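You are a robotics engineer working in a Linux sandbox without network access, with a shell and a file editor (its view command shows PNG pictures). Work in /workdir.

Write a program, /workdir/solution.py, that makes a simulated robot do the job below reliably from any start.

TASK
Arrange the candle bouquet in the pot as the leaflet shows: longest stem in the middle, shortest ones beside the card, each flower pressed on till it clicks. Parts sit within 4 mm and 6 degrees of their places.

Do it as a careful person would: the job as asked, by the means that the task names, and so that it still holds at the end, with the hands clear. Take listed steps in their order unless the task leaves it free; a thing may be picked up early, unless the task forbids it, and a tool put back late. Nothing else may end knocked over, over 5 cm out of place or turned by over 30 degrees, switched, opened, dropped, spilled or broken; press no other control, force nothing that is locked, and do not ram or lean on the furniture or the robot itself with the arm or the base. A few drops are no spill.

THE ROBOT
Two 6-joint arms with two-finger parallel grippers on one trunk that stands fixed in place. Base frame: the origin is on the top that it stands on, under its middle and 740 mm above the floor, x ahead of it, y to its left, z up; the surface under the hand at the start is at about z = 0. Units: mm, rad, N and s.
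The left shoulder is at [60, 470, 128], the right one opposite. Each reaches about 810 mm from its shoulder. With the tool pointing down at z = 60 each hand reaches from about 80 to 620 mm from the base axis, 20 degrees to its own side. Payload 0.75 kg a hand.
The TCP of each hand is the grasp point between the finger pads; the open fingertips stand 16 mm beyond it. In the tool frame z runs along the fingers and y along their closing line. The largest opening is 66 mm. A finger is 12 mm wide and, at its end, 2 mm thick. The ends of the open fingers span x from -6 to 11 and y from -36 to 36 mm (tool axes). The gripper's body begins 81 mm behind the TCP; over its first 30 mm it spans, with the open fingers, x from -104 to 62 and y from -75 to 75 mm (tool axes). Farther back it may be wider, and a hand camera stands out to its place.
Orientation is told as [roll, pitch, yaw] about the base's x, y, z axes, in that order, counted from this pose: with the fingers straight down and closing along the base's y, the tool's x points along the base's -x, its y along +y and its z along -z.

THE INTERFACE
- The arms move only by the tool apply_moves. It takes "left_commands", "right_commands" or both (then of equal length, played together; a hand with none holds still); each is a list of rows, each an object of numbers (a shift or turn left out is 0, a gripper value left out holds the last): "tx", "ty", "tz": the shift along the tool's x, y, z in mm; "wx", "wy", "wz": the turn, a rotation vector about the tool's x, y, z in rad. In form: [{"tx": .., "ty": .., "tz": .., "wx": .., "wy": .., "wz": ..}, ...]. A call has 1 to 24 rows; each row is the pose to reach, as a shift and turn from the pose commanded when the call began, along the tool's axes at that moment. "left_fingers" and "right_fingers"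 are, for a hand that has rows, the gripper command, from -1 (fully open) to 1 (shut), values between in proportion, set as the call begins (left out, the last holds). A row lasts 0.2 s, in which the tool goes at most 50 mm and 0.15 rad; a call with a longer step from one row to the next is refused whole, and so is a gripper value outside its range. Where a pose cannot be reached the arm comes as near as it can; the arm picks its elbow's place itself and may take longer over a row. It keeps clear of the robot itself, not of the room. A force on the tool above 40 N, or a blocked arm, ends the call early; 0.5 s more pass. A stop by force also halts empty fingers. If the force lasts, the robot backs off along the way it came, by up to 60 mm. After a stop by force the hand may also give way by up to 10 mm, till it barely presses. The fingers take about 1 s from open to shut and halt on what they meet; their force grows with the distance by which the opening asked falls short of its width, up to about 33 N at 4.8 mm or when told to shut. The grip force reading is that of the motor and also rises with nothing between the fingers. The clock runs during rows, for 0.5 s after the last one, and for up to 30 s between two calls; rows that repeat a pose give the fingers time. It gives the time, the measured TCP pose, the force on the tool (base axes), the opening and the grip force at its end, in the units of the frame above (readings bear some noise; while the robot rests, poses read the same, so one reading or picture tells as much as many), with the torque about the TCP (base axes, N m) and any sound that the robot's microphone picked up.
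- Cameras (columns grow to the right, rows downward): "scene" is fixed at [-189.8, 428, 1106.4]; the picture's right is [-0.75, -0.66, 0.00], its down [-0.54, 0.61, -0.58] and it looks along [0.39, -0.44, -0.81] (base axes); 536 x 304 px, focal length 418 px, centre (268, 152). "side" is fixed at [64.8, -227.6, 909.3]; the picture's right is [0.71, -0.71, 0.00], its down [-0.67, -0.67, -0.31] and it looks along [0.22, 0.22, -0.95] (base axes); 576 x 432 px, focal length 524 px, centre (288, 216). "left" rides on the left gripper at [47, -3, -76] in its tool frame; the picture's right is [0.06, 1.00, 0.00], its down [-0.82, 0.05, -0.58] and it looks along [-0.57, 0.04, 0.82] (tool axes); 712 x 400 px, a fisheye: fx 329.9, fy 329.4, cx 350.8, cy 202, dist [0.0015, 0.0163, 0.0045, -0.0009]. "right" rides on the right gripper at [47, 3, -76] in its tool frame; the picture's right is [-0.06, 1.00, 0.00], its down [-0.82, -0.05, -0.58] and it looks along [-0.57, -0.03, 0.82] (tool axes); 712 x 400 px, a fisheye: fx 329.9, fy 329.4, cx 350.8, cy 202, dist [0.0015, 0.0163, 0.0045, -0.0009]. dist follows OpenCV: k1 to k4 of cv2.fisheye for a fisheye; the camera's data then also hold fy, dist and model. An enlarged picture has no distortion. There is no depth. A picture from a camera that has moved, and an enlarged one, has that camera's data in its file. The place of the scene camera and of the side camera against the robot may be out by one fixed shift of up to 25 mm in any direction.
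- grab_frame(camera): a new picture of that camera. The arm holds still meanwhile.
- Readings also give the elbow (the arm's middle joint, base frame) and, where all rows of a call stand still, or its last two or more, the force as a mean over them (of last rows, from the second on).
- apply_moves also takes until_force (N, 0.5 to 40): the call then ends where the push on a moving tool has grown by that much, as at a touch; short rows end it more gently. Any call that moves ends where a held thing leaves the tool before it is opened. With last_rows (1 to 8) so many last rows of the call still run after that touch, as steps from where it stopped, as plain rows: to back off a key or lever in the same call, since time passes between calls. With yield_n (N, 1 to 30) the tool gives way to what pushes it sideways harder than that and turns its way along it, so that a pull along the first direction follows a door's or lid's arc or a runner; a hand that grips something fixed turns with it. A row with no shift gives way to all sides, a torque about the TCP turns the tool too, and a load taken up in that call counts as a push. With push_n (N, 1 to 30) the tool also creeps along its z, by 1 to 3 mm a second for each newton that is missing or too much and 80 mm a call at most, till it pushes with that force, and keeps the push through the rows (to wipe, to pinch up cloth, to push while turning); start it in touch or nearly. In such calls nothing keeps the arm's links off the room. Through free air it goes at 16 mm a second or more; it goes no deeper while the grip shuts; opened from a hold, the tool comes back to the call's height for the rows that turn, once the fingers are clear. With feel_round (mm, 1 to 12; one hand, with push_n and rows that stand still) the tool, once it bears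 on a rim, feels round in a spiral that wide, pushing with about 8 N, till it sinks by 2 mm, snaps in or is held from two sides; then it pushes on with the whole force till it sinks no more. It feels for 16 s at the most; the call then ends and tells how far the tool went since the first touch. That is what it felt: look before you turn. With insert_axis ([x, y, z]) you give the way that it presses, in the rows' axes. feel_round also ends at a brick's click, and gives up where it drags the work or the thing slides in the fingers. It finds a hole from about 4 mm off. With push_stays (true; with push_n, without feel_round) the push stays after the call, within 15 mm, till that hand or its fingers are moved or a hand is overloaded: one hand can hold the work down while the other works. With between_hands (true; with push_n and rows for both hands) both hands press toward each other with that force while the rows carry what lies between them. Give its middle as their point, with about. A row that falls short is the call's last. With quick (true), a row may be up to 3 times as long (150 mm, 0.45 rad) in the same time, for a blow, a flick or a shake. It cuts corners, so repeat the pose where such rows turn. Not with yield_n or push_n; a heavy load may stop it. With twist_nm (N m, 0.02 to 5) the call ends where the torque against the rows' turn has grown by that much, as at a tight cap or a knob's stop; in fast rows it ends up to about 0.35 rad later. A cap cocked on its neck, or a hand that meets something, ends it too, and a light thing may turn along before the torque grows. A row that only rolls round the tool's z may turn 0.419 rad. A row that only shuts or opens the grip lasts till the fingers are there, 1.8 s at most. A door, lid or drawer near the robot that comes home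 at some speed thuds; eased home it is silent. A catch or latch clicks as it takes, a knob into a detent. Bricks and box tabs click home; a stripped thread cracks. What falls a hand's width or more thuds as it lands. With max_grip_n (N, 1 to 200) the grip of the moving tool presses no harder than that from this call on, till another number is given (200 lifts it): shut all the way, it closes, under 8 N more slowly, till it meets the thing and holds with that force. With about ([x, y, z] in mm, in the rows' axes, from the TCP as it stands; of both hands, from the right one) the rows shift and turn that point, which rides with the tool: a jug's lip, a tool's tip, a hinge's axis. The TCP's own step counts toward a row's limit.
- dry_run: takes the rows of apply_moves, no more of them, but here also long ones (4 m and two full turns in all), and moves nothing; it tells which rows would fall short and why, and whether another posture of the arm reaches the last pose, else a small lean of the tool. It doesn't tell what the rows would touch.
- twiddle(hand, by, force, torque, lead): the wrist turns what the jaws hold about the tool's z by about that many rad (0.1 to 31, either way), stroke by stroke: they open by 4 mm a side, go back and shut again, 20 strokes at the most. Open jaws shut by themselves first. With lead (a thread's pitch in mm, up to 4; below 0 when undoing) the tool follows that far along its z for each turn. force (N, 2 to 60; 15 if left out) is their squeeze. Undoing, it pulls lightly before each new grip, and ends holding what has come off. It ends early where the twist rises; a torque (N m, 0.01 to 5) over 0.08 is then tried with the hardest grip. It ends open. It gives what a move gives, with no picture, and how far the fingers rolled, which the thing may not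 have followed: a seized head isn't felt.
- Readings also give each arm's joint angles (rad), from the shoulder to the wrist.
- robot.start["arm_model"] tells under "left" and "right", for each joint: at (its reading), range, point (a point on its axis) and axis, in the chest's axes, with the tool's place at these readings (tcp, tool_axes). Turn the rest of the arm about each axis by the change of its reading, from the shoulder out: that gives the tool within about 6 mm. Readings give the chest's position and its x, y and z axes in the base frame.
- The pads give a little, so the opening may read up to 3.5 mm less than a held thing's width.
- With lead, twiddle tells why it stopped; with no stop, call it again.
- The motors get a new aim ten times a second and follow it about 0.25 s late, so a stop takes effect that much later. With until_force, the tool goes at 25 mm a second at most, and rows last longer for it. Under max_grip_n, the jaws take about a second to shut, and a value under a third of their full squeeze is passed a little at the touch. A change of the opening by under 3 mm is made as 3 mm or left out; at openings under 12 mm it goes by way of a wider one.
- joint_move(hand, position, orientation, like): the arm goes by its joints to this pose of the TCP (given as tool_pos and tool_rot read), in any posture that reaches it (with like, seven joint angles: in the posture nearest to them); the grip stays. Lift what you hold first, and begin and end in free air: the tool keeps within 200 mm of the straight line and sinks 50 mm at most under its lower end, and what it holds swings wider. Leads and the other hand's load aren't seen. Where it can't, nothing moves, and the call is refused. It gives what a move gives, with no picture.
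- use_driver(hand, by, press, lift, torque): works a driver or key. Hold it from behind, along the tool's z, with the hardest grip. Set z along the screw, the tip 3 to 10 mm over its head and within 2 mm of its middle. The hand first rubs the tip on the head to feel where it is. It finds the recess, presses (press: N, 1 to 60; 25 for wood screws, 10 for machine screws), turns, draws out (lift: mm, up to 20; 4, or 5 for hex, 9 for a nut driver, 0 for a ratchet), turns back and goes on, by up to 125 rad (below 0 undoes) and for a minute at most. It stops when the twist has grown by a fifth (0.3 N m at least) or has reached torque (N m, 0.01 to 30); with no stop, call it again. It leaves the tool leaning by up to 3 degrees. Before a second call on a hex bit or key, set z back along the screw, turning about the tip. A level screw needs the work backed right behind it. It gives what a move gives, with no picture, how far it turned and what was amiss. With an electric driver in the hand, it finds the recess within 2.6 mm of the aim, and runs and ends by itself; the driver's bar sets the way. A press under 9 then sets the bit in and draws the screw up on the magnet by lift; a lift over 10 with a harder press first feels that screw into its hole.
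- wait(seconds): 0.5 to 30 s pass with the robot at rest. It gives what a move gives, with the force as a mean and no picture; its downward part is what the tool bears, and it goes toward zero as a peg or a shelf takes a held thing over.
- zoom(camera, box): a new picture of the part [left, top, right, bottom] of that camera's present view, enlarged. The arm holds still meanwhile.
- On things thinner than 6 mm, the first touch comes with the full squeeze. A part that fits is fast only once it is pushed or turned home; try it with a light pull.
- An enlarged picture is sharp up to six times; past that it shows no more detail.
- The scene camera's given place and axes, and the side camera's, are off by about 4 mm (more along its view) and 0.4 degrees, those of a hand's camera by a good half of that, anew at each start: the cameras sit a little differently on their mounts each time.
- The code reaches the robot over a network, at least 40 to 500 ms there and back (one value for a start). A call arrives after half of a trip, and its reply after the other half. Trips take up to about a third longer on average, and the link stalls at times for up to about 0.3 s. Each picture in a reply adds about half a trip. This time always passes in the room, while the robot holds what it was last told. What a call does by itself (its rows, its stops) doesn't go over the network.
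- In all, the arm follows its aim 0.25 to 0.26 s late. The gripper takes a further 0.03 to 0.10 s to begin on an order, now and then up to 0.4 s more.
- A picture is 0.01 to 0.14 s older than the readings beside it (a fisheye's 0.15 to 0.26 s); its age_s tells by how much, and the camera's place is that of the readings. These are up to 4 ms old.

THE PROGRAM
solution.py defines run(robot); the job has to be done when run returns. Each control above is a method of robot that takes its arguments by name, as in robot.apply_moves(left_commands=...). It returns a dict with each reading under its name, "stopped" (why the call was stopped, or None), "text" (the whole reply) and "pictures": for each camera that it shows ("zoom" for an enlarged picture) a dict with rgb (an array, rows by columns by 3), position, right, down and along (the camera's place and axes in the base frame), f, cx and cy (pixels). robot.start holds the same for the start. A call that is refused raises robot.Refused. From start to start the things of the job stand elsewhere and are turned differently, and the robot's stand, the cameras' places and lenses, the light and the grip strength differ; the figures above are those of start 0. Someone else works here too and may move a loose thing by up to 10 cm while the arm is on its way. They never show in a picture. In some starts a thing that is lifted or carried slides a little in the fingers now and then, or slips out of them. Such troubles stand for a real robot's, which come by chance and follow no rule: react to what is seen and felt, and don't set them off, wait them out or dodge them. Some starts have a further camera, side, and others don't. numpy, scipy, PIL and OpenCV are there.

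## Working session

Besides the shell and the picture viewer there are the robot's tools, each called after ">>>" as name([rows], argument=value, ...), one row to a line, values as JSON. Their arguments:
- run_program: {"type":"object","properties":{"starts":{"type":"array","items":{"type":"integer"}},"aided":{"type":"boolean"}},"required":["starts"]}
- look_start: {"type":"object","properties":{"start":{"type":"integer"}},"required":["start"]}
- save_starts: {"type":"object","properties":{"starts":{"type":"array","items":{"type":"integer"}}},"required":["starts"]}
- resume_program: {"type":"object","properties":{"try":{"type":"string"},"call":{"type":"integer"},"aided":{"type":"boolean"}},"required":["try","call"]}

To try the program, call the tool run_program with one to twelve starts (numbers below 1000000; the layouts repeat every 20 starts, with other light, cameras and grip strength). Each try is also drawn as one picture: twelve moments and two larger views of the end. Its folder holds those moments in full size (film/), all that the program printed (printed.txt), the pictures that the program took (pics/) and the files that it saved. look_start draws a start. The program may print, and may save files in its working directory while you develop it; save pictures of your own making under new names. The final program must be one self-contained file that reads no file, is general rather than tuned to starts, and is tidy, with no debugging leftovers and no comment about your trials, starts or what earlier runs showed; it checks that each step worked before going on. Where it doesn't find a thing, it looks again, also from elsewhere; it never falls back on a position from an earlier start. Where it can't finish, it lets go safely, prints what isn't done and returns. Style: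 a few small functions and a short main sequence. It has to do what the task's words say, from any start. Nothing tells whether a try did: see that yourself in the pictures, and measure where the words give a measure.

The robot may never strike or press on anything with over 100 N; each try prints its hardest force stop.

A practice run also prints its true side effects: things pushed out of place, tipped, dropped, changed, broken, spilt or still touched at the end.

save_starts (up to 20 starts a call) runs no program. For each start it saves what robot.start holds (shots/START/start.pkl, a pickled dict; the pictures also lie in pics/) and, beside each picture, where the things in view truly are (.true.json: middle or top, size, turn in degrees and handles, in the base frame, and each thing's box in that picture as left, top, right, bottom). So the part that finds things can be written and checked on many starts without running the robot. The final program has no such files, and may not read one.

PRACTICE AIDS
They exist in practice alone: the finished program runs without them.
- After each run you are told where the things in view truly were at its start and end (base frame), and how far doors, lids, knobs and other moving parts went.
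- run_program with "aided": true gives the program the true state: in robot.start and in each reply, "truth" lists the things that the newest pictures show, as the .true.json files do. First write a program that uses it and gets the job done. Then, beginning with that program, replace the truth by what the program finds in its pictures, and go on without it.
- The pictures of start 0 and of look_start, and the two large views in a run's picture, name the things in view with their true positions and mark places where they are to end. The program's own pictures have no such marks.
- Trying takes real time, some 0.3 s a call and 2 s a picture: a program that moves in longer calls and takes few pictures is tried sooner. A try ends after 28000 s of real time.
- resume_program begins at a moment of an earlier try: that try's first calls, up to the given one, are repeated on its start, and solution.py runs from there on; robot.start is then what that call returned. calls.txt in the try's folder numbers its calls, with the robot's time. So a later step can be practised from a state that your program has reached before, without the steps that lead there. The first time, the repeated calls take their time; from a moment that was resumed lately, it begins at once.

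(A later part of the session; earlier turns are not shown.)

```bash
cd /workdir && cat src/e_plan.py src/f_see.py
```

```text
# ---------------------------------------------------------------- planning

class Room:
    """What the arms have to keep clear of."""

    def __init__(self, robot):
        self.readings = dict(robot.start, clicked=False)
        self.arms = [Arm(robot, hand, self.readings) for hand in SIDES]
        self.calibrated = False
        self.pot = None
        self.loose = []
        self.placed = {}        # for each of the PLACES that is filled, the part in it
        self.unseen = 190       # the height up to which anything may stand, till the table has been seen
        self.far, self.left = 440, 360

    def other(self, arm):
        return self.arms[arm is self.arms[0]]

    def things(self, but=None):
        return [thing for thing in [self.pot, *self.placed.values(), *self.loose] if thing and thing is not but]

    def space(self, points, things):
        """The free space round points: to the things, the table, the leaflet, other kits and the trunk."""
        x, y, z = np.moveaxis(points.astype(np.float32), -1, 0)
        trunk = np.hypot(x, y)
        free = [z - self.unseen, .8 * (self.far - x) + .58 * z, np.maximum(self.left - y, z - 100), x + 150,
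                np.maximum(600 - abs(y), z - 250), trunk - 28, np.maximum(trunk - 58, z - 70)]
        return np.minimum.reduce(free + [distance(thing, points) for thing in things])

    def clearance(self, arm, q, gap, things, load=None):
        centres, radii = arm.balls(q, gap, load)
        return (self.space(centres, things) - radii).min(-1)

    def apart(self, arm, q):
        """How far the arm at q is from the other arm."""
        other = self.other(arm)
        (a, ra), (b, rb) = arm.balls(q, arm.opening, arm.load), other.balls(other.q[None], other.opening, other.load)
        a, ra, b, rb = a[:, ra > 5], ra[ra > 5], b[0, rb > 5], rb[rb > 5]
        square = (a * a).sum(-1)[..., None] + (b * b).sum(-1) - 2 * a @ b.T
        return (np.sqrt(abs(square)) - ra[:, None] - rb).min((1, 2))

    def safety(self, arm, q):
        gap = arm.read('finger_gap')
        return np.minimum(self.clearance(arm, q, gap, self.things(), arm.load), self.apart(arm, q) - 20)


def passable(room, arm, a, b, margins, wide):
    """Whether the way from joint angles a to b is clear by wide; near its ends it may be as tight as they are."""
    ends = arm.balls(np.linspace(a, b, 5), OPEN)[0]
    length = norm(np.diff(ends, axis=0), axis=-1).max(-1).sum()
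    share = np.linspace(0, 1, int(length / 20) + 3)[1:-1]
    need = np.minimum(margins[0] + .1 * length * share, margins[1] + .1 * length * (1 - share)) - 3
    for part in (slice(1, None, 3), slice(None)):
        if len(share[part]) and (room.safety(arm, a + np.outer(share[part], b - a)) < np.minimum(need[part], wide)).any():
            return False
    return True


def detour(room, arm, goal, wide):
    """The shortest way to goal that is clear by wide, through poses scattered round both ends; or None."""
    ends = np.array([arm.q, goal])
    tools, (up, back, inward, fold) = arm.tool(ends), RANDOM.random((4, 70, 2, 1)) ** 2
    home = unit(([60, -470 * arm.side, 0] - tools[:, :3, 3]) * [1, 1, 0])
    near = arm.solve(shift(up * [0, 0, 280] - 100 * back * tools[:, :3, 2] + 220 * inward * home) @ tools, ends)
    nodes = np.r_[ends, (near + fold ** 2 * (REST - near)).reshape(-1, 6)]
    margin = room.safety(arm, nodes)
    keep = np.r_[0, 1, 2 + np.flatnonzero((margin[2:] > wide) & (slack(nodes[2:]) > 0))]
    nodes, margin, free = nodes[keep], margin[keep], set()
    cost = norm((nodes[:, None] - nodes) * [1, 1, 1, .3, .4, .2], axis=-1) + .4
    for _ in range(400):
        following, legs = dijkstra(cost, indices=1, return_predecessors=True)[1], [(0, 0)]
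        if following[0] < 0:
            break
        while legs[-1][1] != 1:
            legs.append((legs[-1][1], following[legs[-1][1]]))
        for i, j in legs[1:]:
            if (i, j) not in free and not passable(room, arm, nodes[i], nodes[j], margin[[i, j]], wide):
                cost[i, j] = cost[j, i] = np.inf
                break
            free.add((i, j))
        else:
            return [nodes[j] for _, j in legs[1:]]


def travel(room, arm, *goals):
    """Go to the first of the goals (joint angles) to which there is a way."""
    for goal, wide in product(goals, (40, 18, 12)):
        way = detour(room, arm, goal, wide)
        if way:
            for q in way:
                arm.swing(q)
            return
    raise Trouble(f'no free way for the {arm.hand} arm')


def park(room, arm):
    if abs(arm.q - REST).max() > .1:
        travel(room, arm, REST)


def rate(room, arm, part, pose, grasps):
    """For each grasp and turn, by what margin the arm can come, hold the part at pose, and go."""
    tools = pose @ part.kind.turns @ np.array([grasp.tool for grasp in grasps])[:, None]
    widths = np.array([grasp.width for grasp in grasps])
    q = arm.solve(tools, np.zeros(6))
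    stages = [(arm.solve(tools @ rise(-d), q), SPARE) for d in (0, 20, 45)]
    stages += [(arm.solve(rise(d) @ tools, q), 0) for d in (20, 45)]
    free = np.min([np.minimum(60 * slack(v) + 2, 40 * (abs(v[..., 4]) - .1)) for v, _ in stages], 0)
    free[np.max([abs(v - q).max(-1) for v, _ in stages], 0) > .7] = -9
    for (v, spare), width in product(stages, np.unique(widths)):
        live = (free > 0) & (widths == width)[:, None]
        free[live] = np.minimum(free[live], room.clearance(arm, v[live], width + spare, room.things(but=part)))
    own = []
    for grasp in grasps:
        balls = hand_balls(grasp.width + SPARE)
        own.append((distance(Thing(part.kind, inv(grasp.tool)), balls[:, :3]) - balls[:, 3]).min())
    return np.minimum(free, np.clip(np.add(own, 3), -9, 7)[:, None]) + free.clip(0, 40) / 40


@dataclass(eq=False)
class Move:
    """One arm takes the part in this grasp, for a place in the bouquet or else for a spot on the table."""
    merit: float
    arm: Arm
    part: Thing
    grasp: Grasp
    place: Thing = None
    spot: np.ndarray = None


def best_move(room, part, goal):
    moves, grasps = [], part.kind.grasps
    for arm in room.arms:
        pick, put = (rate(room, arm, part, pose, grasps) for pose in (part.pose, goal))
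        for grasp, turn, margin in zip(grasps, pick.argmax(1), np.minimum(pick.max(1), put.max(1))):
            merit = margin - grasp.cost - 3 * max(3 - margin, 0)
            moves.append(Move(merit, arm, part, replace(grasp, tool=part.kind.turns[turn] @ grasp.tool)))
    return max(moves, key=lambda move: move.merit)


def free_spots(room, kind, count):
    """Poses in which a part may be put down on the open table."""
    points = RANDOM.uniform([120, -250, 0], [400, 200, 0], (300, 3))
    free = np.minimum.reduce([distance(thing, points) for thing in room.things()] + [norm(points, axis=1) - 70])
    points = points[np.argsort(-np.minimum(free, 60 + kind.length / 3) - RANDOM.random(300))[:count]]
    lying = rise(min(kind.solids[0][:-2]) + 2) @ spin(np.pi / 2, 1, 2) @ rise(-kind.centre)
    return [shift(point) @ (rise(1) if kind in FLOWERS and i % 2 else spin(RANDOM.uniform(0, 7)) @ lying)
            for i, point in enumerate(points)]


def release_pose(room, place):
    """Where a part is let go: a flower pressed home, the others just short of the floor of their hole."""
    return room.pot.pose @ place.pose @ rise(0 if place in STEM_UNDER else SHORT_BY)


def plan(room, part, place):
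    """Bring the part to its place, or first to a spot on the table where it can be taken better."""
    goal = release_pose(room, place)
    best = replace(best_move(room, part, goal), place=place)
    for spot in free_spots(room, part.kind, 16) if best.merit < 1 else ():
        first = best_move(room, part, spot)
        merit = min(first.merit, best_move(room, Thing(part.kind, spot), goal).merit) - 2
        if merit > best.merit:
            best = replace(first, merit=merit, spot=spot)
    return best
# ---------------------------------------------------------------- seeing

# From which hue to which (degrees), and how strong.
COLOURS = {'clay': (14, 31.3, .6), 'wood': (31.3, 42.5, .45), 'yellow': (41, 68, .8), 'green': (70, 150, .4),
           'purple': (-130, -55, .3), 'pink': (-52, 16, .36), 'print': (-20, 22, .3), 'stick': (29, 42, .5),
           'leaf': (58, 150, .25)}


def tones(rgb):
    """Two colour differences and the brightness, all as logarithms."""
    r, g, b = np.moveaxis(np.log(cv2.GaussianBlur(rgb.astype(np.float32), (0, 0), .8) + 6), -1, 0)
    return np.dstack([r - (g + b) / 2, .866 * (g - b), np.maximum(np.maximum(r, g), b)])


def table_tone(rgb):
    tone = tones(rgb).reshape(-1, 3)
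    grey = tone[(norm(tone[:, :2], axis=1) < .25) & (tone[:, 2] > np.percentile(tone[:, 2], 90) - .8)]
    return np.median(grey, 0)


def ramp(x, low, high):
    return np.clip((x - low) / (high - low), 0, 1)


def likeness(tone, colour):
    """How much these tones, taken against the table's, look like the colour."""
    strength, light = np.hypot(tone[..., 0], tone[..., 1]), tone[..., 2]
    if colour == 'hole':
        return -light / .6
    if colour == 'dark':
        return ramp(light, -.55, -.7) * (1 - likeness(tone, 'green'))
    if colour == 'table':
        return (strength < .2) & (abs(light) < .35)
    if colour == 'white':
        return np.maximum(ramp(strength, .45, .3) * np.clip(1.2 + 1.5 * light, 0, 2), likeness(tone, 'print'))
    hue, (low, high, usual) = np.degrees(np.arctan2(tone[..., 1], tone[..., 0])), COLOURS[colour]
    shade = np.clip(.6 - 1.5 * light, 0, 1.4) if colour == 'stick' else 1
    return ramp(np.minimum(hue - low, high - hue), -1.5, 1.5) * ramp(strength / usual, .2, .9) * shade


def pixels(camera, x, y, z):
    """Where points, given in the camera's axes, are in its picture."""
    if camera.get('model') == 'fisheye':
        off = np.hypot(x, y) + 1e-9
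        angle = np.arctan2(off, z)
        z = off / (angle * np.polyval([*camera['dist'][::-1], 1], angle * angle) + 1e-9)
    return np.stack([camera['cx'] + camera['f'] * x / z, camera['cy'] + camera.get('fy', camera['f']) * y / z], -1)


class View:
    """A picture from a hand camera: the whole frame, or enlarged round some points."""

    def __init__(self, arm, points=None, border=25):
        arm.call('wait', seconds=.5)
        self.arm, self.q = arm, arm.q
        if points is None:
            self.camera = arm.call('grab_frame', camera=arm.hand)['pictures'][arm.hand]
        else:
            spots = pixels(arm.camera, *carry(inv(arm.eye(self.q)), points).T)
            size = np.array(arm.camera['rgb'].shape[1::-1])
            half = np.clip(np.ptp(spots, axis=0).max() / 2 + border, 50, 195)
            centre = np.clip((spots.min(0) + spots.max(0)) / 2, half, size - half)
            box = np.r_[centre - half, centre + half].astype(int).tolist()
            self.camera = arm.call('zoom', camera=arm.hand, box=box)['pictures']['zoom']
        rgb = self.camera.pop('rgb')
        if arm.white is None:
            arm.white = table_tone(rgb)
        self.tone = (tones(rgb) - arm.white).astype(np.float32)
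        self.offset = inv(arm.reading() @ arm.mount) @ lens(self.camera)
        self.place()

    def place(self):
        self.pose = self.arm.eye(self.q) @ self.offset

    def project(self, points):
        return pixels(self.camera, *np.moveaxis(carry(inv(self.pose), points), -1, 0))

    def shows(self, spots):
        return ((spots > 2) & (spots < np.array(self.tone.shape[1::-1]) - 3)).all(-1)

    def sample(self, spots):
        spots = spots.astype(np.float32)
        return cv2.remap(self.tone, spots[..., 0], spots[..., 1], cv2.INTER_LINEAR, borderMode=cv2.BORDER_REPLICATE)


def outline(view, pose, pieces, is_hole):
    """Points on the outline of convex pieces, or of a hole through them, with their normals in the picture."""
    hulls = []
    for piece in pieces:
        piece = carry(pose, piece)
        ring = piece[cv2.convexHull(view.project(piece).astype(np.float32), returnPoints=False)[:, 0]]
        corners = view.project(ring)
        sides = np.roll(corners, -1, 0) - corners
        arc = np.r_[0, np.cumsum(norm(sides, axis=1))]
        marks = np.linspace(0, arc[-1], int(np.clip(arc[-1] / 10, 16, 120)), endpoint=False)
        points = np.stack([np.interp(marks, arc, np.r_[v, v[0]]) for v in ring.T], 1)
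        normals = unit(sides[:, ::-1] * [1, -1])
        hulls.append((points, normals[np.searchsorted(arc, marks, 'right') - 1], normals, (normals * corners).sum(1)))
    kept = []
    for hull in hulls:
        spots, keep = view.project(hull[0]), np.ones(len(hull[0]), bool)
        for other in hulls:
            if other is not hull:
                outside = (spots @ other[2].T - other[3]).max(1)
                keep &= outside < 0 if is_hole else outside > 2
        kept.append(np.c_[hull[0], hull[1]][keep & view.shows(spots)])
    return np.split(np.vstack(kept), [3], 1)


def edges(view, pose, kind, reach):
    """Outline points, their normals in the picture, how far out the edge lies (nan: none) and whether a hand hides it."""
    found = []
    for colour, pieces in kind.shapes:
        points, normals = outline(view, pose, pieces, colour == 'hole')
        if not len(points):
            continue
        steps = np.arange(-26.5, 27) * reach / 20
        scale = view.camera['f'] / carry(inv(view.pose), points)[:, 2:]
        tone = view.sample(view.project(points)[:, None] + (steps * scale)[..., None] * normals[:, None])
        total = np.cumsum(likeness(tone, colour), 1)
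        contrast = (2 * total[:, 6:47] - total[:, :41] - total[:, 12:53]) / 6
        if colour == 'hole':
            contrast *= likeness(tone, 'green').max(1, keepdims=True) < .5
        best = (contrast * (1 - .3 * np.linspace(-1, 1, 41) ** 2)).argmax(1)
        out = np.where(contrast.max(1) > .4, (best - 20) * reach / 20, np.nan)
        found.append(np.c_[points, normals, out, likeness(tone[:, 21:27], 'dark').mean(1) > .5])
    return np.vstack(found + [np.zeros((0, 7))])


def fit(thing, views, spread, pivot=0, shake=.05, reaches=(8, 5, 3, 2, 1.5)):
    """The thing's pose that brings its outline onto the edges in the views, and the share that then matches.

    spread tells how far it may be off: sideways, up, in tilt and in turn, about the point pivot up its axis.
    shake tells how far each camera may be off, and the views are corrected by what is found.
    """
    centre = (thing.pose @ rise(pivot))[:3, 3]
    weight = 1 / np.r_[np.repeat(spread, [2, 1, 2, 1]), [shake] * 2 * len(views)] ** 2
    total, pose = np.zeros(len(weight)), thing.pose
    for reach in reaches:
        rows, gaps, shown = [], [], 0
        for i, view in enumerate(views):
            found = edges(view, pose, thing.kind, reach)
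            shown += (np.isfinite(found[:, 5]) | (found[:, 6] == 0)).sum()
            points, normals, out = np.split(found[np.isfinite(found[:, 5]), :6], [3, 5], 1)
            local = carry(inv(view.pose), points)
            across = np.c_[normals, -(normals * local[:, :2]).sum(1) / local[:, 2]] @ view.pose[:3, :3].T
            rows.append(np.c_[across, np.cross(points - centre - total[:3], across), np.kron(np.eye(len(views))[i], normals)])
            gaps.append(out[:, 0])
        rows, gaps, step = np.vstack(rows), np.concatenate(gaps), np.zeros(len(weight))
        for scale in (reach, reach / 2, reach / 4, reach / 4):
            trust = rows.T / (1 + ((gaps - rows @ step) / scale) ** 2) ** 2
            step = np.linalg.solve(trust @ rows + np.diag(weight), trust @ gaps - weight * total)
        total += step
        pose = shift(centre) @ twist(total[:6]) @ shift(-centre) @ thing.pose
        for view, nudge in zip(views, step[6:].reshape(-1, 2)):
            view.pose = view.pose @ shift(np.r_[-nudge, 0])
    return pose, np.exp(-(1.5 * (gaps - rows @ step) / reach) ** 2).sum() / max(shown, 30)


def sight(room, arm, eyes, points, things):
    """The share of the points that the arm's camera sees from each of the eyes."""
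    other = room.other(arm)
    centres, radii = other.balls(other.q[None], other.read('finger_gap'))
    rays = points[:, None] + unit(eyes[:, None] - points)[:, :, None] * np.arange(6, 130, 6)[:, None]
    free = np.minimum.reduce([distance(thing, rays) - 2 for thing in things] + [rays[..., 2] + 3])
    square = (rays * rays).sum(-1)[..., None] + (centres[0] ** 2).sum(-1) - 2 * rays @ centres[0].T
    return ((free > 0) & (square > radii ** 2).all(-1)).all(-1).mean(-1)


def turn_to(room, arm, points, slopes, known=(), things=(), closest=150, roll=.6):
    """Point the arm's camera at the points, from above by slopes (degrees) and across the known views."""
    middle, count = np.mean(points, 0), 3000
    closest = max(closest, 2.2 * norm(points - middle, axis=1).max())
    away = closest + 250 * RANDOM.random(count) ** 2
    eyes = shift(middle) @ spin(RANDOM.uniform(0, 2 * np.pi, count)) @ pitch(np.radians(90 + RANDOM.uniform(*slopes, count)))
    eyes = eyes @ rise(-away)
    tools = eyes @ spin(RANDOM.normal(0, roll, count)) @ pitch(RANDOM.uniform(.35, .5, count)) @ shift(-arm.mount[:3, 3])
    q = arm.solve(tools)
    alike = np.max([abs(eyes[:, :3, 2] @ unit(middle - pose[:3, 3])) for pose in known] + [np.zeros(count)], 0)
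    cost = 2 * alike ** 2 + (away - closest) / 200 + .08 * norm(q - arm.q, axis=1)
    good = np.flatnonzero((slack(q) > .15) & (abs(q[:, 4]) > .3) & (tools[:, 2, 3] > 75))
    margin = room.safety(arm, q[good])
    cost[good] -= np.minimum(margin, 50) / 50
    good = good[margin > 18]
    good = good[np.argsort(cost[good])[:150]]
    cost[good] -= 3 * sight(room, arm, eyes[good, :3, 3], points, things)
    travel(room, arm, *q[good[np.argsort(cost[good])[:5]]])


def corners(thing, inset=0):
    """Points round a thing."""
    rings = [lathe((max(half) - inset, z0 + inset), (max(half) - inset, z1 - inset)) for *half, z0, z1 in thing.kind.solids]
    return carry(thing.pose, np.vstack(rings)[::6])


def look(room, arm, thing, slopes, known=(), **options):
    """An enlarged view of the thing from a new place."""
    turn_to(room, arm, corners(thing), slopes, known, room.things(but=thing), **options)
    return View(arm, corners(thing))


def best_fit(things, views, *spread, **options):
    """The best of some guesses, fitted to the views, and its match."""
    poses, results = [view.pose for view in views], []
    for thing in things:
        pose, match = fit(thing, views, *spread, **options)
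        results.append((Thing(thing.kind, pose), match))
        for view, pose in zip(views, poses):
            view.pose = pose
    return max(results, key=lambda result: result[1])
```

```bash
cd /workdir && cat src/g_pot.py src/h_survey.py
```

```text
# ---------------------------------------------------------------- finding the pot, and calibrating on it

SWEEP = {'left': [(230, 150), (380, 170), (330, 20)], 'right': [(380, -50), (330, -210), (140, -120)]}
TABLE = grid(np.arange(0, 541, 4), np.arange(-360, 361, 4), np.arange(2, 180, 4)).astype(np.float32)


def sweep(room):
    """Whole frames of the table from above, from many sides."""
    views = []
    for arm in room.arms:
        park(room, room.other(arm))
        for x, y in SWEEP[arm.hand]:
            for slopes in (45, 60), (60, 85):
                turn_to(room, arm, np.array([[x, y, 40]]), slopes, [view.pose for view in views[-2:]], closest=270)
                views.append(View(arm))
    park(room, arm)
    return views


def fit_body(pose, view):
    return fit(Thing(POT_BODY, pose), [view], [30, 30, .05, .001], -30, reaches=(60, 40, 25, 15, 8, 5))


def move_pot(room, pose):
    for thing in room.placed.values():
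        thing.pose = pose @ inv(room.pot.pose) @ thing.pose
    room.pot = room.pot or Thing(POT, pose)
    room.pot.pose = pose


def find_pot(room, views):
    """The pot stands where most views show clay, turned so that its holes fall on dark spots."""
    points = TABLE[:, :, 13]
    votes = sum(likeness(view.sample(spots), 'clay') * view.shows(spots)
                for view in views for spots in [view.project(points)])
    votes = ndimage.gaussian_filter(votes, 8)
    pose, darkness = shift([*points.reshape(-1, 3)[votes.argmax(), :2], POT_TOP]), 0
    turns = spin(np.radians(np.arange(0, 360, 2)))
    for view in views:
        seen, match = fit_body(pose, view)
        light = view.sample(view.project(carry(seen @ turns, [[x, y, -1] for *_, x, y in HOLES + [SLOT]])))[..., 2]
        darkness = darkness + (np.median(light) - light).clip(0, .6).sum(1) * (match > .4)
    pose = pose @ turns[ndimage.gaussian_filter1d(darkness, 1.5, mode='wrap').argmax()]
    pot, _ = best_fit([Thing(POT, pose)], views, [9, .01, 1e-4, .05], shake=2, reaches=(25, 12, 8, 6, 5))
    if not darkness.any():
        raise Trouble('the pot is not to be seen')
    move_pot(room, pot.pose)


def adjust(room, sightings):
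    """Fit the pot's place and both arms' calibrations to all sightings of the pot."""
    def misfit(x):
        room.pot.pose = shift([*x[:2], POT_TOP]) @ spin(x[2])
        gaps = [x[3:]]
        for arm, values in zip(room.arms, x[3:].reshape(2, -1)):
            arm.calibration = values * SPREAD
            if sightings[arm]:
                q, seen = map(np.array, zip(*sightings[arm]))
                gaps += list(untwist(inv(room.pot.pose) @ arm.eye(q) @ seen) / np.repeat([.7, .0035], 3))
        return np.concatenate(gaps)

    start = np.r_[untwist(room.pot.pose)[[0, 1, 5]], np.ravel([arm.calibration / SPREAD for arm in room.arms])]
    misfit(least_squares(misfit, start, loss='soft_l1', f_scale=2, ftol=1e-4).x)


def calibrate(room, sightings, slopes, count):
    """Add about count sightings of the pot for each arm."""
    for arm in room.arms:
        park(room, room.other(arm))
        seen = sightings[arm]
        wanted = len(seen) + count
        for _ in range(2 * count):
            turn_to(room, arm, corners(room.pot), slopes, [arm.eye(q) for q, _ in seen], room.things(but=room.pot), roll=1.)
            view = View(arm, corners(room.pot), 25 if seen else 70)
            pose, match = fit_body(room.pot.pose, view)
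            limit = max(80 / (1 + len(seen)), 16)
            if match < .2 or norm((pose - room.pot.pose)[:3, 3]) > limit:
                raise Trouble('the pot is not where it was')
            turned = [Thing(POT, pose @ spin(angle)) for angle in (-.12, 0, .12)]
            pot, match = best_fit(turned, [view], [9, 9, .1, .1], reaches=(6, 4, 3, 2, 1.5))
            if match > .6 and norm(untwist(inv(room.pot.pose) @ pot.pose)[3:]) < limit / 300:
                seen.append((view.q, view.offset @ inv(view.pose) @ pot.pose))
                adjust(room, sightings)
            if len(seen) == wanted:
                break
        if len(seen) < 3:
            raise Trouble(f'the {arm.hand} camera does not make out the pot')


# ---------------------------------------------------------------- finding the parts

def hulls(room, views):
    """For each colour, the cells over the table that most views show in it, placed things left out."""
    cells, colours = TABLE.reshape(-1, 3), ('leaf', 'pink', 'purple', 'yellow', 'wood', 'white')
    votes = np.zeros((len(cells), len(colours)), np.int8)
    for view in views:
        least = view.tone[..., 2] - norm(view.tone[..., :2], axis=-1)
        bright = (ndimage.white_tophat(least, 25) > .2) & (likeness(view.tone, 'white') > 1.3)
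        masks = [likeness(view.tone, colour) > .6 for colour in colours[:-1]] + [bright]
        seen = np.dstack([cv2.dilate(mask.astype(np.uint8), np.ones((3, 3))) for mask in masks]) > 0
        dark, clay = (likeness(view.tone, colour) > .5 for colour in ('dark', 'clay'))
        ballots = np.where(seen, 2, np.where(np.array([dark, dark | clay])[..., None], 0, -3)).astype(np.int8)
        for part in np.array_split(np.arange(len(cells)), 8):
            spots = view.project(cells[part])
            part, (u, v) = part[view.shows(spots)], spots[view.shows(spots)].round().astype(int).T
            votes[part] += ballots[(cells[part, 2] < POT_TOP).astype(int), v, u]
    found = {}
    for colour, count in zip(colours, votes.T):
        points = cells[count > 4].astype(float)
        for thing in [room.pot, *room.placed.values()]:
            points = points[distance(thing, points) > (2 if thing is room.pot else 10)]
        found[colour] = points
    return found


def clusters(points, least):
    """The groups of cells that nearly adjoin."""
    cells, mask = tuple(((points - TABLE[0, 0, 0]) / 4).round().astype(int).T), np.zeros(TABLE.shape[:3], bool)
    mask[cells] = True
    labels = ndimage.label(ndimage.binary_dilation(mask), np.ones((3, 3, 3)))[0][cells]
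    return [points[labels == label] for label in np.flatnonzero(np.bincount(labels) >= least)]


def blobs(group):
    """The middles of the round heaps in a group of cells."""
    while len(group) > 150:
        middle = group[np.argmax((cdist(group[::9], group) < 18).sum(1)) * 9]
        for _ in range(4):
            middle = group[norm(group - middle, axis=1) < 26].mean(0)
        yield middle
        group = group[norm(group - middle, axis=1) > 32]


def attitudes(kind, middle, count):
    """A flower standing there, or lying in any of count directions."""
    leans = [np.eye(4)] + [spin(2 * np.pi * i / count) @ pitch(np.pi / 2) for i in range(count)]
    return [Thing(kind, shift(middle) @ lean @ rise(-kind.centre)) for lean in leans]


def guesses(colour, group):
    """For each thing that may have given these cells, the poses that it may have."""
    middle, size = group.mean(0), np.ptp(group, axis=0)
    axis, level = (np.linalg.eigh(np.cov(group.T[:n]))[1][:, -1] for n in (3, 2))
    heading = spin(np.arctan2(level[1], level[0]))
    if colour == 'wood':
        return [[Thing(BLOCK, shift([*middle[:2], 0]) @ heading)]] * (len(group) > 3000)
    if colour == 'white':
        leans = [spin(angle, 1, 2) @ rise(-53) for angle in (0, 1.57, -1.57)]
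        return [[Thing(CARD, shift(middle) @ heading @ lean) for lean in leans]] * int(28 < norm(size) < 90)
    if colour == 'leaf':
        along, top = (group - middle) @ axis, group[:, 2].max()
        standing = size[2] > .6 * norm(size[:2])
        kind = min((LONG, MEDIUM, SHORT), key=lambda kind: abs(kind.length - (top - 2 if standing else np.ptp(along))))
        ends = [(middle + along.max() * axis, axis), (middle + along.min() * axis, -axis)]
        ends += [([*middle[:2], kind.length + 6], np.array([0, 0, 1]))] * int(standing)
        return [[Thing(kind, pointing(*end) @ rise(-kind.length)) for end in ends]]
    kind = next(kind for kind in KIT if kind.colour == colour)
    return [attitudes(kind, middle, 5) for middle in blobs(group)] if size.max() < 110 else []


def find_parts(room, views):
    """Note the loose things; return the kinds that are missing."""
    found = [best_fit(things, views, [5, 4, .04, .1], things[0].kind.centre, shake=1, reaches=(12, 8, 6, 5))
             for colour, points in hulls(room, views).items() for group in clusters(points, 15)
             for things in guesses(colour, group)]
    missing, room.loose = list(KIT), []
    for thing in [*room.placed] + [arm.load for arm in room.arms if arm.load]:
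        missing.remove(thing.kind)
    for thing, match in sorted(found, key=lambda result: -result[1] - (result[0].kind is BLOCK)):
        points = corners(thing)
        rests = min(points[:, 2].min(), *(distance(other, points).min() for other in room.things())) < 14
        alone = all(norm(thing.middle - other.middle) > 20 for other in room.loose if other.kind is not BLOCK)
        if match > .22 and thing.kind in missing and rests and alone:
            missing.remove(thing.kind)
            room.loose.append(thing)
    return missing


def find_placed(room, views):
    """Note which places are filled. A flower counts only if it has clicked."""
    for place in PLACES:
        part = room.placed.get(place, Thing(place.kind, room.pot.pose @ place.pose))
        match = best_fit([part], views, [2, 1, .01, .01], shake=1, reaches=(6, 4, 3))[1]
        if match > .45 and place not in STEM_UNDER:
            room.placed[place] = part
        elif match < .12:
            room.placed.pop(place, None)


def survey(room):
    """Find the pot and the parts; the first time, calibrate the arms as well."""
    for arm in room.arms:
        park(room, arm)
    room.unseen = max([190] + [corners(part)[:, 2].max() + 10 for part in room.placed.values()])
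    views, sightings = sweep(room), {arm: [] for arm in room.arms}
    find_pot(room, views)
    if not room.calibrated:
        calibrate(room, sightings, (40, 80), 4)
        for view in views:
            view.place()
    find_placed(room, views)
    if find_parts(room, views):
        find_parts(room, views + sweep(room))
    room.unseen = -3
    room.far = max(room.far, *(thing.middle[0] + thing.kind.solids[0][0] + 10 for thing in room.things()))
    if not room.calibrated:
        room.left = max(thing.middle[1] for thing in room.things()) + 85
        calibrate(room, sightings, (20, 45), 3)
        room.calibrated = True


def watch(room, arm):
    """Make sure, with this arm's camera as it stands, that no bare table shows where a thing should be."""
    view = View(arm)
    for thing in room.pot, *room.loose:
        if thing.kind is POT or thing.kind in FLOWERS:
            spots = view.project(corners(thing, 12))
            if (likeness(view.sample(spots[None])[0], 'table') & view.shows(spots)).mean() > .3:
                raise Trouble(f'the {thing.kind.name} is not where it was')


def upside_down(flower, view):
    """How much the end of the flower that faces the view speaks against its pose: the foot is smooth, the top is not."""
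    facing = flower.pose[:3, 2] @ unit(view.pose[:3, 3] - flower.middle)
    z = flower.kind.length - 7 if facing > 0 else 0
    light = view.sample(view.project(carry(flower.pose, lathe((5, z), (7, z), (9, z))))[None])[..., 2]
    return (.27 - np.ptp(np.percentile(light, [20, 80]))).clip(-.15, .15) * np.sign(facing) * (abs(facing) > .5)


def turned(thing, turn):
    """The thing, turned about its middle."""
    return Thing(thing.kind, thing.pose @ rise(thing.kind.centre) @ turn @ rise(-thing.kind.centre))


def refit(guesses, views, tilt=.2):
    kind = guesses[0].kind
    thing, match = best_fit(guesses, views, [5, 4, tilt, .4], kind.centre, shake=1, reaches=(8, 5, 4, 3, 2, 1.5))
    if match < .25:
        raise Trouble(f'the {kind.name} is not where it was')
    return thing, match


def inspect(room, part):
    """Measure a loose part from close by."""
    arm, views = room.arms[int(part.middle[1] < 0)], []
    park(room, room.other(arm))
    options = [part, turned(part, pitch(np.pi))] + attitudes(part.kind, part.middle, 8) * (part.kind in FLOWERS)
    for slopes in (35, 55), (25, 45):
        views.append(look(room, arm, part, slopes, [view.pose for view in views]))
        watch(room, room.other(arm))
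        found = refit(options, views)[0]
    if part.kind in FLOWERS:
        axis = found.pose[:3, 2]
        if axis[2] > .9:
            found = refit(attitudes(part.kind, found.middle, 0), views, 1e-4)[0]
        else:
            views.append(look(room, arm, found, (20, 40), [shift(found.middle + np.cross(axis, [0, 0, 1]))]))
            both = [refit([guess], views) for guess in (found, turned(found, pitch(np.pi)))]
            found = max(both, key=lambda pair: pair[1] - sum(upside_down(pair[0], view) for view in views))[0]
    part.pose = found.pose
```

```bash
cd /workdir && cat src/i_work.py dev/rec.py dev/sim.py dev/t3.py
```

```text
# ---------------------------------------------------------------- the work

def approach(room, arm, tool, offset):
    """Travel to the pose offset from the tool pose, in the posture that was rated for it."""
    travel(room, arm, arm.solve(offset, arm.solve(tool, np.zeros(6))))


def take(room, move):
    """Close in on the part by the hand's own camera, grip it and lift it."""
    arm, part, grasp = move.arm, move.part, move.grasp
    park(room, room.other(arm))
    arm.grip(grasp.width + SPARE)
    approach(room, arm, part.pose @ grasp.tool, part.pose @ grasp.tool @ rise(-50))
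    for back in (22, 0):
        watch(room, room.other(arm))
        view = View(arm, corners(part))
        part.pose, match = fit(part, [view], [2, 1, .005, .02], part.kind.centre, reaches=(6, 4, 3, 2, 1.5))
        if match < .2:
            raise Trouble(f'the {part.kind.name} is not where it was')
        tool = part.pose @ grasp.tool @ rise(-back)
        arm.settle(tool, -15 * tool[:3, 2], 3 if back else 1.2)
    arm.grip(0)
    arm.grip(0)
    if not max(grasp.width - 6, .5) < arm.read('finger_gap') < grasp.width + 4:
        raise Trouble(f'the {part.kind.name} is not between the fingers')
    room.loose.remove(part)
    arm.load, arm.width = Thing(part.kind, inv(arm.tool()) @ part.pose), grasp.width
    arm.slide(rise(45) @ arm.tool(), 6)
    watch(room, room.other(arm))


def hover(room, arm, goal, height):
    """Carry the load to height over goal, turned as suits the arm best."""
    margins = rate(room, arm, arm.load, goal, [Grasp(inv(arm.load.pose), arm.width, 0)])[0]
    if margins.max() < -2:
        raise Trouble(f'the {arm.load.kind.name} cannot be set down as it is held')
    arm.load.pose = arm.load.pose @ inv(arm.load.kind.turns[margins.argmax()])
    tool = goal @ inv(arm.load.pose)
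    approach(room, arm, tool, rise(height) @ tool)


def let_go(arm):
    """Open the fingers and draw back; return the thing that they held."""
    part, arm.load = arm.load and Thing(arm.load.kind, arm.tool() @ arm.load.pose), None
    arm.grip(min(arm.width + SPARE, OPEN))
    arm.slide(arm.tool() @ rise(-50), 6)
    return part


def put_down(room, arm, spot):
    hover(room, arm, spot, 30)
    arm.lower(spot @ inv(arm.load.pose), 10)
    room.loose.append(let_go(arm))


def entry(room, place):
    """The pose of a part as it meets its hole or its peg."""
    pose = room.pot.pose @ place.pose @ rise(DEPTH)
    if place in STEM_UNDER:
        stem = room.placed[STEM_UNDER[place]]
        pose[:3, 3] = carry(stem.pose, [[0, 0, stem.kind.length]])[0]
    return pose


def two_views(room, arm, focus, frame, slopes):
    """Views of the points frame, from two sides from which the points focus can be seen."""
    views = []
    for _ in range(2):
        turn_to(room, arm, focus, slopes, [view.pose for view in views], room.things(but=room.pot), closest=170)
        views.append(View(arm, frame))
    return views


def fit_pot(room, views):
    pose, match = fit(room.pot, views, [3, .01, 1e-4, .02], shake=1.5, reaches=(8, 5, 3, 2, 1.5))
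    if match < .35:
        raise Trouble('the pot is not where it was')
    move_pot(room, pose)


def measure(room, arm, place):
    """Let the other hand see how the load stands over its place, and correct both."""
    load, gate = Thing(place.kind, arm.tool() @ arm.load.pose), entry(room, place)
    stem = room.placed.get(STEM_UNDER.get(place))
    focus = np.r_[carry(gate, lathe((9, -12 if stem else 1))[::9]), carry(load.pose, lathe((9, 0), (9, 20))[::9])]
    frame = np.r_[carry(load.pose, lathe((25, 0), (25, 60))), carry(gate @ rise(-50), lathe((9, 0))) if stem else corners(room.pot)[6:]]
    views = two_views(room, room.other(arm), focus, frame, (5, 25) if stem else (20, 45))
    if stem:
        stem.pose, match = fit(stem, views, [3, 1, .015, .001], stem.kind.length, shake=1)
        if match < .3:
            raise Trouble(f'the {stem.kind.name} is not where it was')
    else:
        fit_pot(room, views)
    pivot = inv(arm.load.pose)[2, 3]
    load, match = best_fit([load], views, [4, 4, .1, .1], pivot, reaches=(12, 8, 5, 3, 2, 1.5))
    if match < .3:
        raise Trouble(f'the {place.kind.name} is not in the hand as it was')
    arm.load.pose = inv(arm.tool()) @ load.pose


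def line_up(room, arm, place):
    """Bring the load to just over its entry, till the pictures show it in line."""
    hover(room, arm, release_pose(room, place), 25 + (PEG if place in STEM_UNDER else DEPTH - SHORT_BY))
    measure(room, arm, place)
    for _ in range(4):
        arm.settle(entry(room, place) @ rise(6) @ inv(arm.load.pose), [0, 0, 15], .8)
        measure(room, arm, place)
        off = untwist(inv(entry(room, place)) @ arm.tool() @ arm.load.pose)
        if norm(off[:2]) < 1.5 and norm(off[3:]) < .035:
            return
    raise Trouble(f'the {place.kind.name} does not come into line')


def set_in(room, arm, place):
    """Lower a stem or the card into its hole."""
    if arm.lower(release_pose(room, place) @ inv(arm.load.pose), 12, 4) > 8:
        raise Trouble(f'the {place.kind.name} does not go into its hole')


def press_on(room, arm, place):
    """Slide a flower onto its peg and press till it clicks; then ease off, with the stem upright."""
    room.readings['clicked'] = False
    if arm.lower(entry(room, place) @ rise(2 - PEG) @ inv(arm.load.pose), 12, 3) > 4:
        raise Trouble(f'the {place.kind.name} does not go onto its peg')
    home = release_pose(room, place) @ inv(arm.load.pose)
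    arm.lower(rise(-15) @ home, 36, 3)
    if not room.readings['clicked']:
        raise Trouble(f'the {place.kind.name} does not click')
    room.readings['clicked'] = False
    arm.slide(home, 3)


def check(room, arm, place):
    """How far (mm, degrees) a placed part is from its place, as this arm's camera sees it."""
    part = room.placed[place]
    frame = np.r_[corners(part), corners(room.pot)[6:]]
    views = two_views(room, arm, frame, frame, (20, 45))
    fit_pot(room, views)
    part.pose, match = fit(part, views, [3, 3, .03, .03], part.kind.centre)
    if match < .25:
        raise Trouble(f'the {part.kind.name} is not in its place')
    goal = Thing(place.kind, room.pot.pose @ place.pose)
    return norm(part.middle - goal.middle), np.degrees(np.arccos(min(part.pose[2, 2], 1)))


def deliver(room, arm, place):
    line_up(room, arm, place)
    (press_on if place in STEM_UNDER else set_in)(room, arm, place)
    room.placed[place] = Thing(place.kind, room.pot.pose @ place.pose)
    let_go(arm)
    park(room, arm)
    check(room, room.other(arm), place)


def next_place(room):
    """The place that is due; of two alike, the one farther from the parts."""
    kind = next(place.kind for place in PLACES if place not in room.placed)
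    parts = [part for part in room.loose if part.kind is kind]
    places = [place for place in PLACES if place.kind is kind and place not in room.placed]
    return max(places, key=lambda place: sum(norm(release_pose(room, place)[:3, 3] - part.middle) for part in parts)), parts


def work(room):
    """Make one move towards the finished bouquet."""
    place, parts = next_place(room)
    for arm in room.arms:
        if arm.load:
            return deliver(room, arm, place)
    if not parts:
        raise Trouble(f'no {place.kind.name} is to be seen')
    part = max(parts, key=lambda part: best_move(room, part, release_pose(room, place)).merit)
    inspect(room, part)
    move = plan(room, part, place)
    if move.merit < -10:
        raise Trouble(f'the {part.kind.name} cannot be brought to its place')
    take(room, move)
    if move.place:
        deliver(room, move.arm, place)
    else:
        put_down(room, move.arm, move.spot)


def back_out(room):
    """After a trouble: draw both hands away from the things."""
    for arm in room.arms:
        try:
            if arm.load and arm.read('finger_gap') > max(arm.width - 6, .5):
                arm.slide(rise(40) @ arm.tool(), 6)
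            elif room.safety(arm, arm.q[None])[0] < 18 or arm.load:
                let_go(arm)
        except Trouble as trouble:
            print(trouble)


def run(robot):
    room = Room(robot)
    for _ in range(8):
        try:
            survey(room)
            for _ in range(30):
                if len(room.placed) == len(PLACES):
                    break
                work(room)
            break
        except Trouble as trouble:
            print(trouble)
            back_out(room)
    for arm in room.arms:
        park(room, arm)

# ---- development only
import pickle, os, json, time, sys, traceback
np.set_printoptions(suppress=True,linewidth=200,precision=1)
LOG=open('log.txt','w')
ROBOT=None; ROOM=None
def log(*a): print(f"{ROBOT.n:4d} {ROBOT.last['time_s']:6.0f}s",*a,file=LOG,flush=True)
class Rec:
    def __init__(s,robot): s.r=robot; s.start=robot.start; s.Refused=robot.Refused; s.n=0; s.truth=robot.start.get('truth'); s.last=robot.start; s.all={}
    def __getattr__(s,name):
        def f(**kw):
            s.n+=1; r=getattr(s.r,name)(**kw); s.truth=r.get('truth',s.truth)
            if 'time_s' in r: s.last=r
            if r.get('stopped') or r.get('heard'): log('  #',name,r.get('stopped'),r.get('heard'))
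            if name in('grab_frame','zoom'):
                for p in r.get('pictures',{}).values(): s.rgb=p['rgb']
            return r
        return f
_init=View.__init__
def _view(s,arm,*a,**k):
    _init(s,arm,*a,**k); s.n=arm.robot.n; s.truth=arm.robot.truth
    os.makedirs('views',exist_ok=True); cv2.imwrite(f'views/{s.n:04d}.jpg',arm.robot.rgb[...,::-1],[cv2.IMWRITE_JPEG_QUALITY,97,cv2.IMWRITE_JPEG_SAMPLING_FACTOR,cv2.IMWRITE_JPEG_SAMPLING_FACTOR_444])
    pickle.dump(dict(hand=arm.hand,q=s.q,camera=s.camera,offset=s.offset,pose=s.pose,white=arm.white,truth=s.truth,tool=arm.tool(),cal=arm.calibration,
      state=dict(pot=ROOM.pot and ROOM.pot.pose,loose=[(t.kind.name,t.pose) for t in ROOM.loose],placed={PLACES.index(p):t.pose for p,t in ROOM.placed.items()},far=ROOM.far,left=ROOM.left,
      arms={a.hand:dict(q=a.q,cal=a.calibration,mount=a.mount,gap=a.read('finger_gap'),width=a.width,load=a.load and (a.load.kind.name,a.load.pose)) for a in ROOM.arms})),open(f'views/{s.n:04d}.pkl','wb'))
View.__init__=_view
KINDS={'long flower stem':LONG,'medium flower stem':MEDIUM,'short flower stem':SHORT,'greeting pick':CARD,'pink peony candle':PEONY,'purple tulip candle':TULIP,'yellow rose candle':ROSE,'terracotta pot':POT,'stem block':BLOCK}
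def true(kind,near):
    L=[t for t in ROBOT.truth or [] if KINDS.get(t['name']) is kind]
    if not L: return None
    t=min(L,key=lambda t:norm(np.array(t['centre'])-near)); return '(%d %d %d y%d t%d)'%(*t['centre'],t['yaw'],t['tilt'])
def say(t):
    c=(t.pose@rise(t.kind.length/2))[:3,3]; a=t.pose[:3,2]; tilt=np.degrees(np.arccos(np.clip(a[2],-1,1)))
    yaw=np.degrees(np.arctan2(a[1],a[0]) if tilt>30 else np.arctan2(t.pose[1,0],t.pose[0,0]))
    return '%s[%.1f %.1f %.1f y%.0f t%.1f]%s'%(t.kind.name[:5],*c,yaw,tilt,true(t.kind,c) or '')
def wrap(name,before=None,after=None,owner=None):
    f=getattr(owner,name) if owner else globals()[name]
    def g(*a,**k):
        if before: before(*a,**k)
        r=f(*a,**k)
        if after: after(r,*a,**k)
        return r
    setattr(owner,name,g) if owner else globals().__setitem__(name,g)
def _room(r,s,robot):
    global ROOM; ROOM=s
wrap('__init__',after=_room,owner=Room)
def caller(n=3): return sys._getframe(n).f_code.co_name
def _fit(r,thing,views,*a,**k):
    if caller() in('take','measure','fit_pot','check'): log('    fit',caller(),[v.n for v in views],say(Thing(thing.kind,r[0])),'m%.2f'%r[1],'d',untwist(inv(thing.pose)@r[0])*[1,1,1,57.3,57.3,57.3])
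wrap('fit',after=_fit)
def _best(r,things,views,*a,**k):
    if caller() in('measure','refit','calibrate') or caller()=='find_placed' and r[1]>.1: log('    best',caller(),[v.n for v in views][-3:],say(r[0]),'m%.2f'%r[1],'d',untwist(inv(things[0].pose)@r[0].pose)*[1,1,1,57.3,57.3,57.3])
wrap('best_fit',after=_best)
wrap('find_pot',after=lambda r,room,views:log('pot',say(room.pot),[v.n for v in views]))
wrap('find_parts',after=lambda r,room,views:log('parts',' '.join(say(t) for t in room.loose),'MISSING',[k.name for k in r]))
wrap('survey',before=lambda room:log('SURVEY'),after=lambda r,room:log('surveyed',say(room.pot),'far %.0f left %.0f'%(room.far,room.left),len(room.placed),'cpu %.0f'%time.process_time()))
wrap('plan',after=lambda m,room,part,place:log('PLAN',say(part),m.arm.hand,'merit %.1f tilt %.0f z %.0f w %.0f'%(m.merit,np.degrees(np.arccos(-m.grasp.tool[2,2])),m.grasp.tool[2,3],m.grasp.width),PLACES.index(place),'' if m.place else 'RELAY %s'%m.spot[:3,3]))
wrap('take',after=lambda r,room,m:log('  took gap',m.arm.read('finger_gap'),m.arm.read('force')))
wrap('settle',after=lambda r,s,tool,*a,**k:log('    settle',s.tool()[:3,3]-tool[:3,3],s.read('force')),owner=Arm)
wrap('lower',after=lambda r,s,tool,*a,**k:log('    lower',s.tool()[:3,3]-tool[:3,3],s.read('force'),'gap',s.read('finger_gap')),owner=Arm)
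wrap('let_go',before=lambda arm:log('  let go',arm.hand,arm.read('force'),arm.read('finger_gap')))
wrap('check',after=lambda r,room,arm,place:log('CHECK',PLACES.index(place),'%.1f mm %.1f deg'%r,'cpu %.0f'%time.process_time()))
wrap('__init__',after=lambda r,s,*a:None,owner=Arm)
def _trouble(s,*a): Exception.__init__(s,*a); log('TROUBLE',*a,[f.name for f in traceback.extract_stack() if f.name not in('g','<module>','_trouble')][-5:])
Trouble.__init__=_trouble
_run=run
def run(robot):
    global ROBOT; ROBOT=Rec(robot)
    try: _run(ROBOT)
    except Exception: log(traceback.format_exc())
    log('END',len(ROOM.placed),'cpu %.0f'%time.process_time())
def restore(robot,run,n,start):
    """the room as it was at view n of an earlier try"""
    global ROBOT; d=pickle.load(open(f'/workdir/runs/{run}/views/{n:04d}.pkl','rb')); S=d['state']; ROBOT=Rec(robot); NAMES={k.name:k for k in KINDS.values()}
    first=pickle.load(open(f'/workdir/shots/{start}/start.pkl','rb')); ROBOT.start=dict(robot.start,pictures=first['pictures'])
    room=Room(ROBOT); room.unseen=-3; room.far,room.left=S['far'],S['left']; room.calibrated=True
    room.pot=Thing(POT,S['pot']); room.loose=[Thing(NAMES[n],p) for n,p in S['loose']]; room.placed={PLACES[i]:Thing(PLACES[i].kind,p) for i,p in S['placed'].items()}
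    for a in room.arms:
        A=S['arms'][a.hand]; a.calibration,a.mount,a.width=A['cal'],A['mount'],A['width']; a.load=A['load'] and Thing(NAMES[A['load'][0]],A['load'][1]); a.opening=0 if a.load else A['gap']
        for f in sorted(glob.glob(f'/workdir/runs/{run}/views/*.pkl')):
            e=pickle.load(open(f,'rb'))
            if e['hand']==a.hand: a.white=e['white']; break
    return room
import glob
import glob,json,pickle,time,sys
exec(''.join(open(f).read() for f in sorted(glob.glob('/workdir/src/*.py'))))
np.set_printoptions(suppress=True,linewidth=200,precision=1)
KINDS={'long flower stem':LONG,'medium flower stem':MEDIUM,'short flower stem':SHORT,'greeting pick':CARD,'pink peony candle':PEONY,'purple tulip candle':TULIP,'yellow rose candle':ROSE,'terracotta pot':POT,'stem block':BLOCK}
def truth_things(n):
    out=[]
    for f in sorted(glob.glob(f'/workdir/shots/{n}/pics/*.true.json')):
        for t in json.load(open(f))['things']:
            if not any(t['name']==o['name'] and t['centre']==o['centre'] for o in out): out.append(t)
    return out
def as_thing(t):
    k=KINDS[t['name']]; c=np.array(t['centre']); y=np.radians(t['yaw'])
    if k is POT: return Thing(k,shift([c[0],c[1],75])@spin(y))
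    if k is BLOCK: return Thing(k,shift([c[0],c[1],0])@spin(y+np.pi/2))
    if t['tilt']>45: return Thing(k,pointing(c,np.array([np.cos(y),np.sin(y),0]))@rise(-k.length/2))
    return Thing(k,shift(c)@spin(y)@rise(-k.length/2))
def make_room(n):
    rob=Fake(n); room=Room(rob)
    T=[as_thing(t) for t in truth_things(n) if t['name'] in KINDS]
    room.pot=[t for t in T if t.kind is POT][0]; room.loose=[t for t in T if t.kind is not POT]; room.unseen=-3
    room.far=max(t.middle[0]+t.kind.solids[0][0] for t in T)+10; room.left=max(t.middle[1] for t in T)+85
    return room
def load_view(run,n):
    d=pickle.load(open(f'/workdir/runs/{run}/views/{n:04d}.pkl','rb')); v=View.__new__(View); v.__dict__.update(d); v.n=n
    v.rgb=cv2.imread(f'/workdir/runs/{run}/views/{n:04d}.'+('png' if run<'015' else 'jpg'))[...,::-1]; v.tone=(tones(v.rgb)-d['white']).astype(np.float32); return v
def overlay(v,kind,pose,reach=2,im=None):
    im=v.rgb[...,::-1].copy() if im is None else im; f=edges(v,pose,kind,reach); uv=v.project(f[:,:3]); sc=v.camera['f']/carry(inv(v.pose),f[:,:3])[:,2]
    for p,r,s in zip(uv,f,sc):
        cv2.circle(im,tuple(np.round(p).astype(int)),2,(0,255,0) if np.isfinite(r[5]) else (255,0,0) if r[6] else (0,0,255),-1)
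        if np.isfinite(r[5]): cv2.line(im,tuple(np.round(p).astype(int)),tuple(np.round(p+r[3:5]*r[5]*s).astype(int)),(0,255,255),1)
    return im
def sheet(ims,cols,w,out='/tmp/m.png'):
    ims=[cv2.resize(i[::-1,::-1],(w,w*i.shape[0]//i.shape[1]),interpolation=cv2.INTER_AREA) for i in ims]; h=max(i.shape[0] for i in ims); ims=[np.pad(i,((0,h-i.shape[0]),(0,0),(0,0))) for i in ims]
    while len(ims)%cols: ims.append(ims[0]*0)
    cv2.imwrite(out,np.vstack([np.hstack(ims[i:i+cols]) for i in range(0,len(ims),cols)]))
def true_thing(v,kind,near):
    L=[t for t in v.truth if KINDS.get(t['name']) is kind]
    return as_thing(min(L,key=lambda t:norm(np.array(t['centre'])-near))) if L else None

class Fake:
    class Refused(Exception): pass
    def __init__(s,n): s.start=pickle.load(open(f'/workdir/shots/{n}/start.pkl','rb')); s.r=dict(s.start); s.r['stopped']=None; s.moves=0; s.cmd={}
    def put(s,h,q):
        s.cmd[h]=q; q=q+SAG; T=links(SIDES[h],q)[2]; s.r=dict(s.r); s.r[h+'_tool_pos']=T[:3,3]; s.r[h+'_tool_rot']=Rotation.from_matrix(T[:3,:3]@DOWNWARD).as_euler('xyz'); s.r[h+'_joint angles']=np.insert(q,2,0); s.moves+=1; return s.r
    def joint_move(s,hand,position,orientation,like): return s.put(hand,np.delete(like,2))
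    def wait(s,seconds): return s.r
    def apply_moves(s,**kw):
        for h in SIDES:
            if h+'_commands' in kw:
                r=kw[h+'_commands'][-1]; q=s.cmd[h]; s.r=dict(s.r); s.r[h+'_finger_gap']=33*(1-kw[h+'_fingers'])
                return s.put(h,joints(SIDES[h],links(SIDES[h],q)[2]@twist([r[k] for k in('tx','ty','tz','wx','wy','wz')]),q))
def load_sweep(run,st,state='state2.pkl'):
    S=pickle.load(open(f'/workdir/runs/{run}/{state}','rb')); room=Room(Fake(st%20)); A={a.hand:a for a in room.arms}
    for h,a in A.items(): a.calibration=S['cal'][h]
    V=[load_view(run,n) for n in S['sweep']]
    for v in V:
        a=A[v.hand]; c=a.calibration; a.calibration=v.cal; fix=inv(a.eye(v.q)@v.offset)@v.pose; a.calibration=c   # the mount of that start
        v.pose=a.eye(v.q)@v.offset@fix
    room.pot=Thing(POT,S['pot']); return room,V
def plot_hulls(H,room):
    im=np.full((760,560+200,3),90,np.uint8); C=dict(green=(0,200,0),pink=(200,150,255),purple=(255,80,150),yellow=(0,220,255),wood=(60,110,160),white=(255,255,255))
    for c in ('wood','green','pink','purple','yellow','white'):
        for x,y,z in H[c]: cv2.rectangle(im,(int(x)-1,int(380-y)-1),(int(x)+2,int(380-y)+2),C[c],-1); cv2.rectangle(im,(int(560+z)-1,int(380-y)-1),(int(560+z)+2,int(380-y)+2),C[c],-1)
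    cv2.circle(im,(int(room.pot.pose[0,3]),int(380-room.pot.pose[1,3])),62,(0,80,255),1); return im
NAMES={k.name:k for k in KINDS.values()}
def state_room(v):
    S=v.state; room=Room(Fake(0)); room.unseen=-3; room.far,room.left=S['far'],S['left']; room.calibrated=True
    room.pot=Thing(POT,S['pot']); room.loose=[Thing(NAMES[n],p) for n,p in S['loose']]; room.placed={PLACES[i]:Thing(PLACES[i].kind,p) for i,p in S['placed'].items()}
    for a in room.arms:
        A=S['arms'][a.hand]; a.calibration,a.mount,a.width=A['cal'],A['mount'],A['width']; a.load=A['load'] and Thing(NAMES[A['load'][0]],A['load'][1])
        a.command=A['q']-SAG; room.readings.update(a.robot.put(a.hand,a.command)); room.readings[a.hand+'_finger_gap']=A['gap']
        if a.hand==v.hand: v.arm=a
    return room
def numbers(run,a=0,b=9999): return [n for n in sorted(int(f[-8:-4]) for f in glob.glob(f'/workdir/runs/{run}/views/*.pkl')) if a<=n<=b]
def run(robot):
    room=restore(robot,'015_start0',556,0); L,R=room.arms; room.unseen=190
    np.set_printoptions(precision=2)
    def swing(s,q,depth=0):
        a=s.q; c=s.command
        try: _swing(s,q); ok=True
        except Trouble: ok=False; s.command=c
        P=links(s.side,np.linspace(a,q,21))[2]; p=P[:,:3,3]; d=unit(p[-1]-p[0]); off=norm(np.cross(p-p[0],d),axis=1).max(); sink=min(p[0,2],p[-1,2])-p[:,2].min()
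        log('OK ' if ok else 'REF',depth,a,q,'off %.0f sink %.0f turn %.0f apart %.0f'%(off,sink,57*norm(untwist(inv(P[0])@P[-1])[3:]),room.apart(s,np.linspace(a,q,21)).min()),p[-1].round())
        if not ok and depth<2: swing(s,(a+q)/2,depth+1); swing(s,q,depth+1)
    _swing=Arm.swing; Arm.swing=swing
    for k in range(3):
      for x,y in SWEEP['left'][::-1]:
        for slopes in (45,60),(60,85):
            turn_to(room,L,np.array([[x,y,40]]),slopes,[L.eye(L.q)],closest=270)
```

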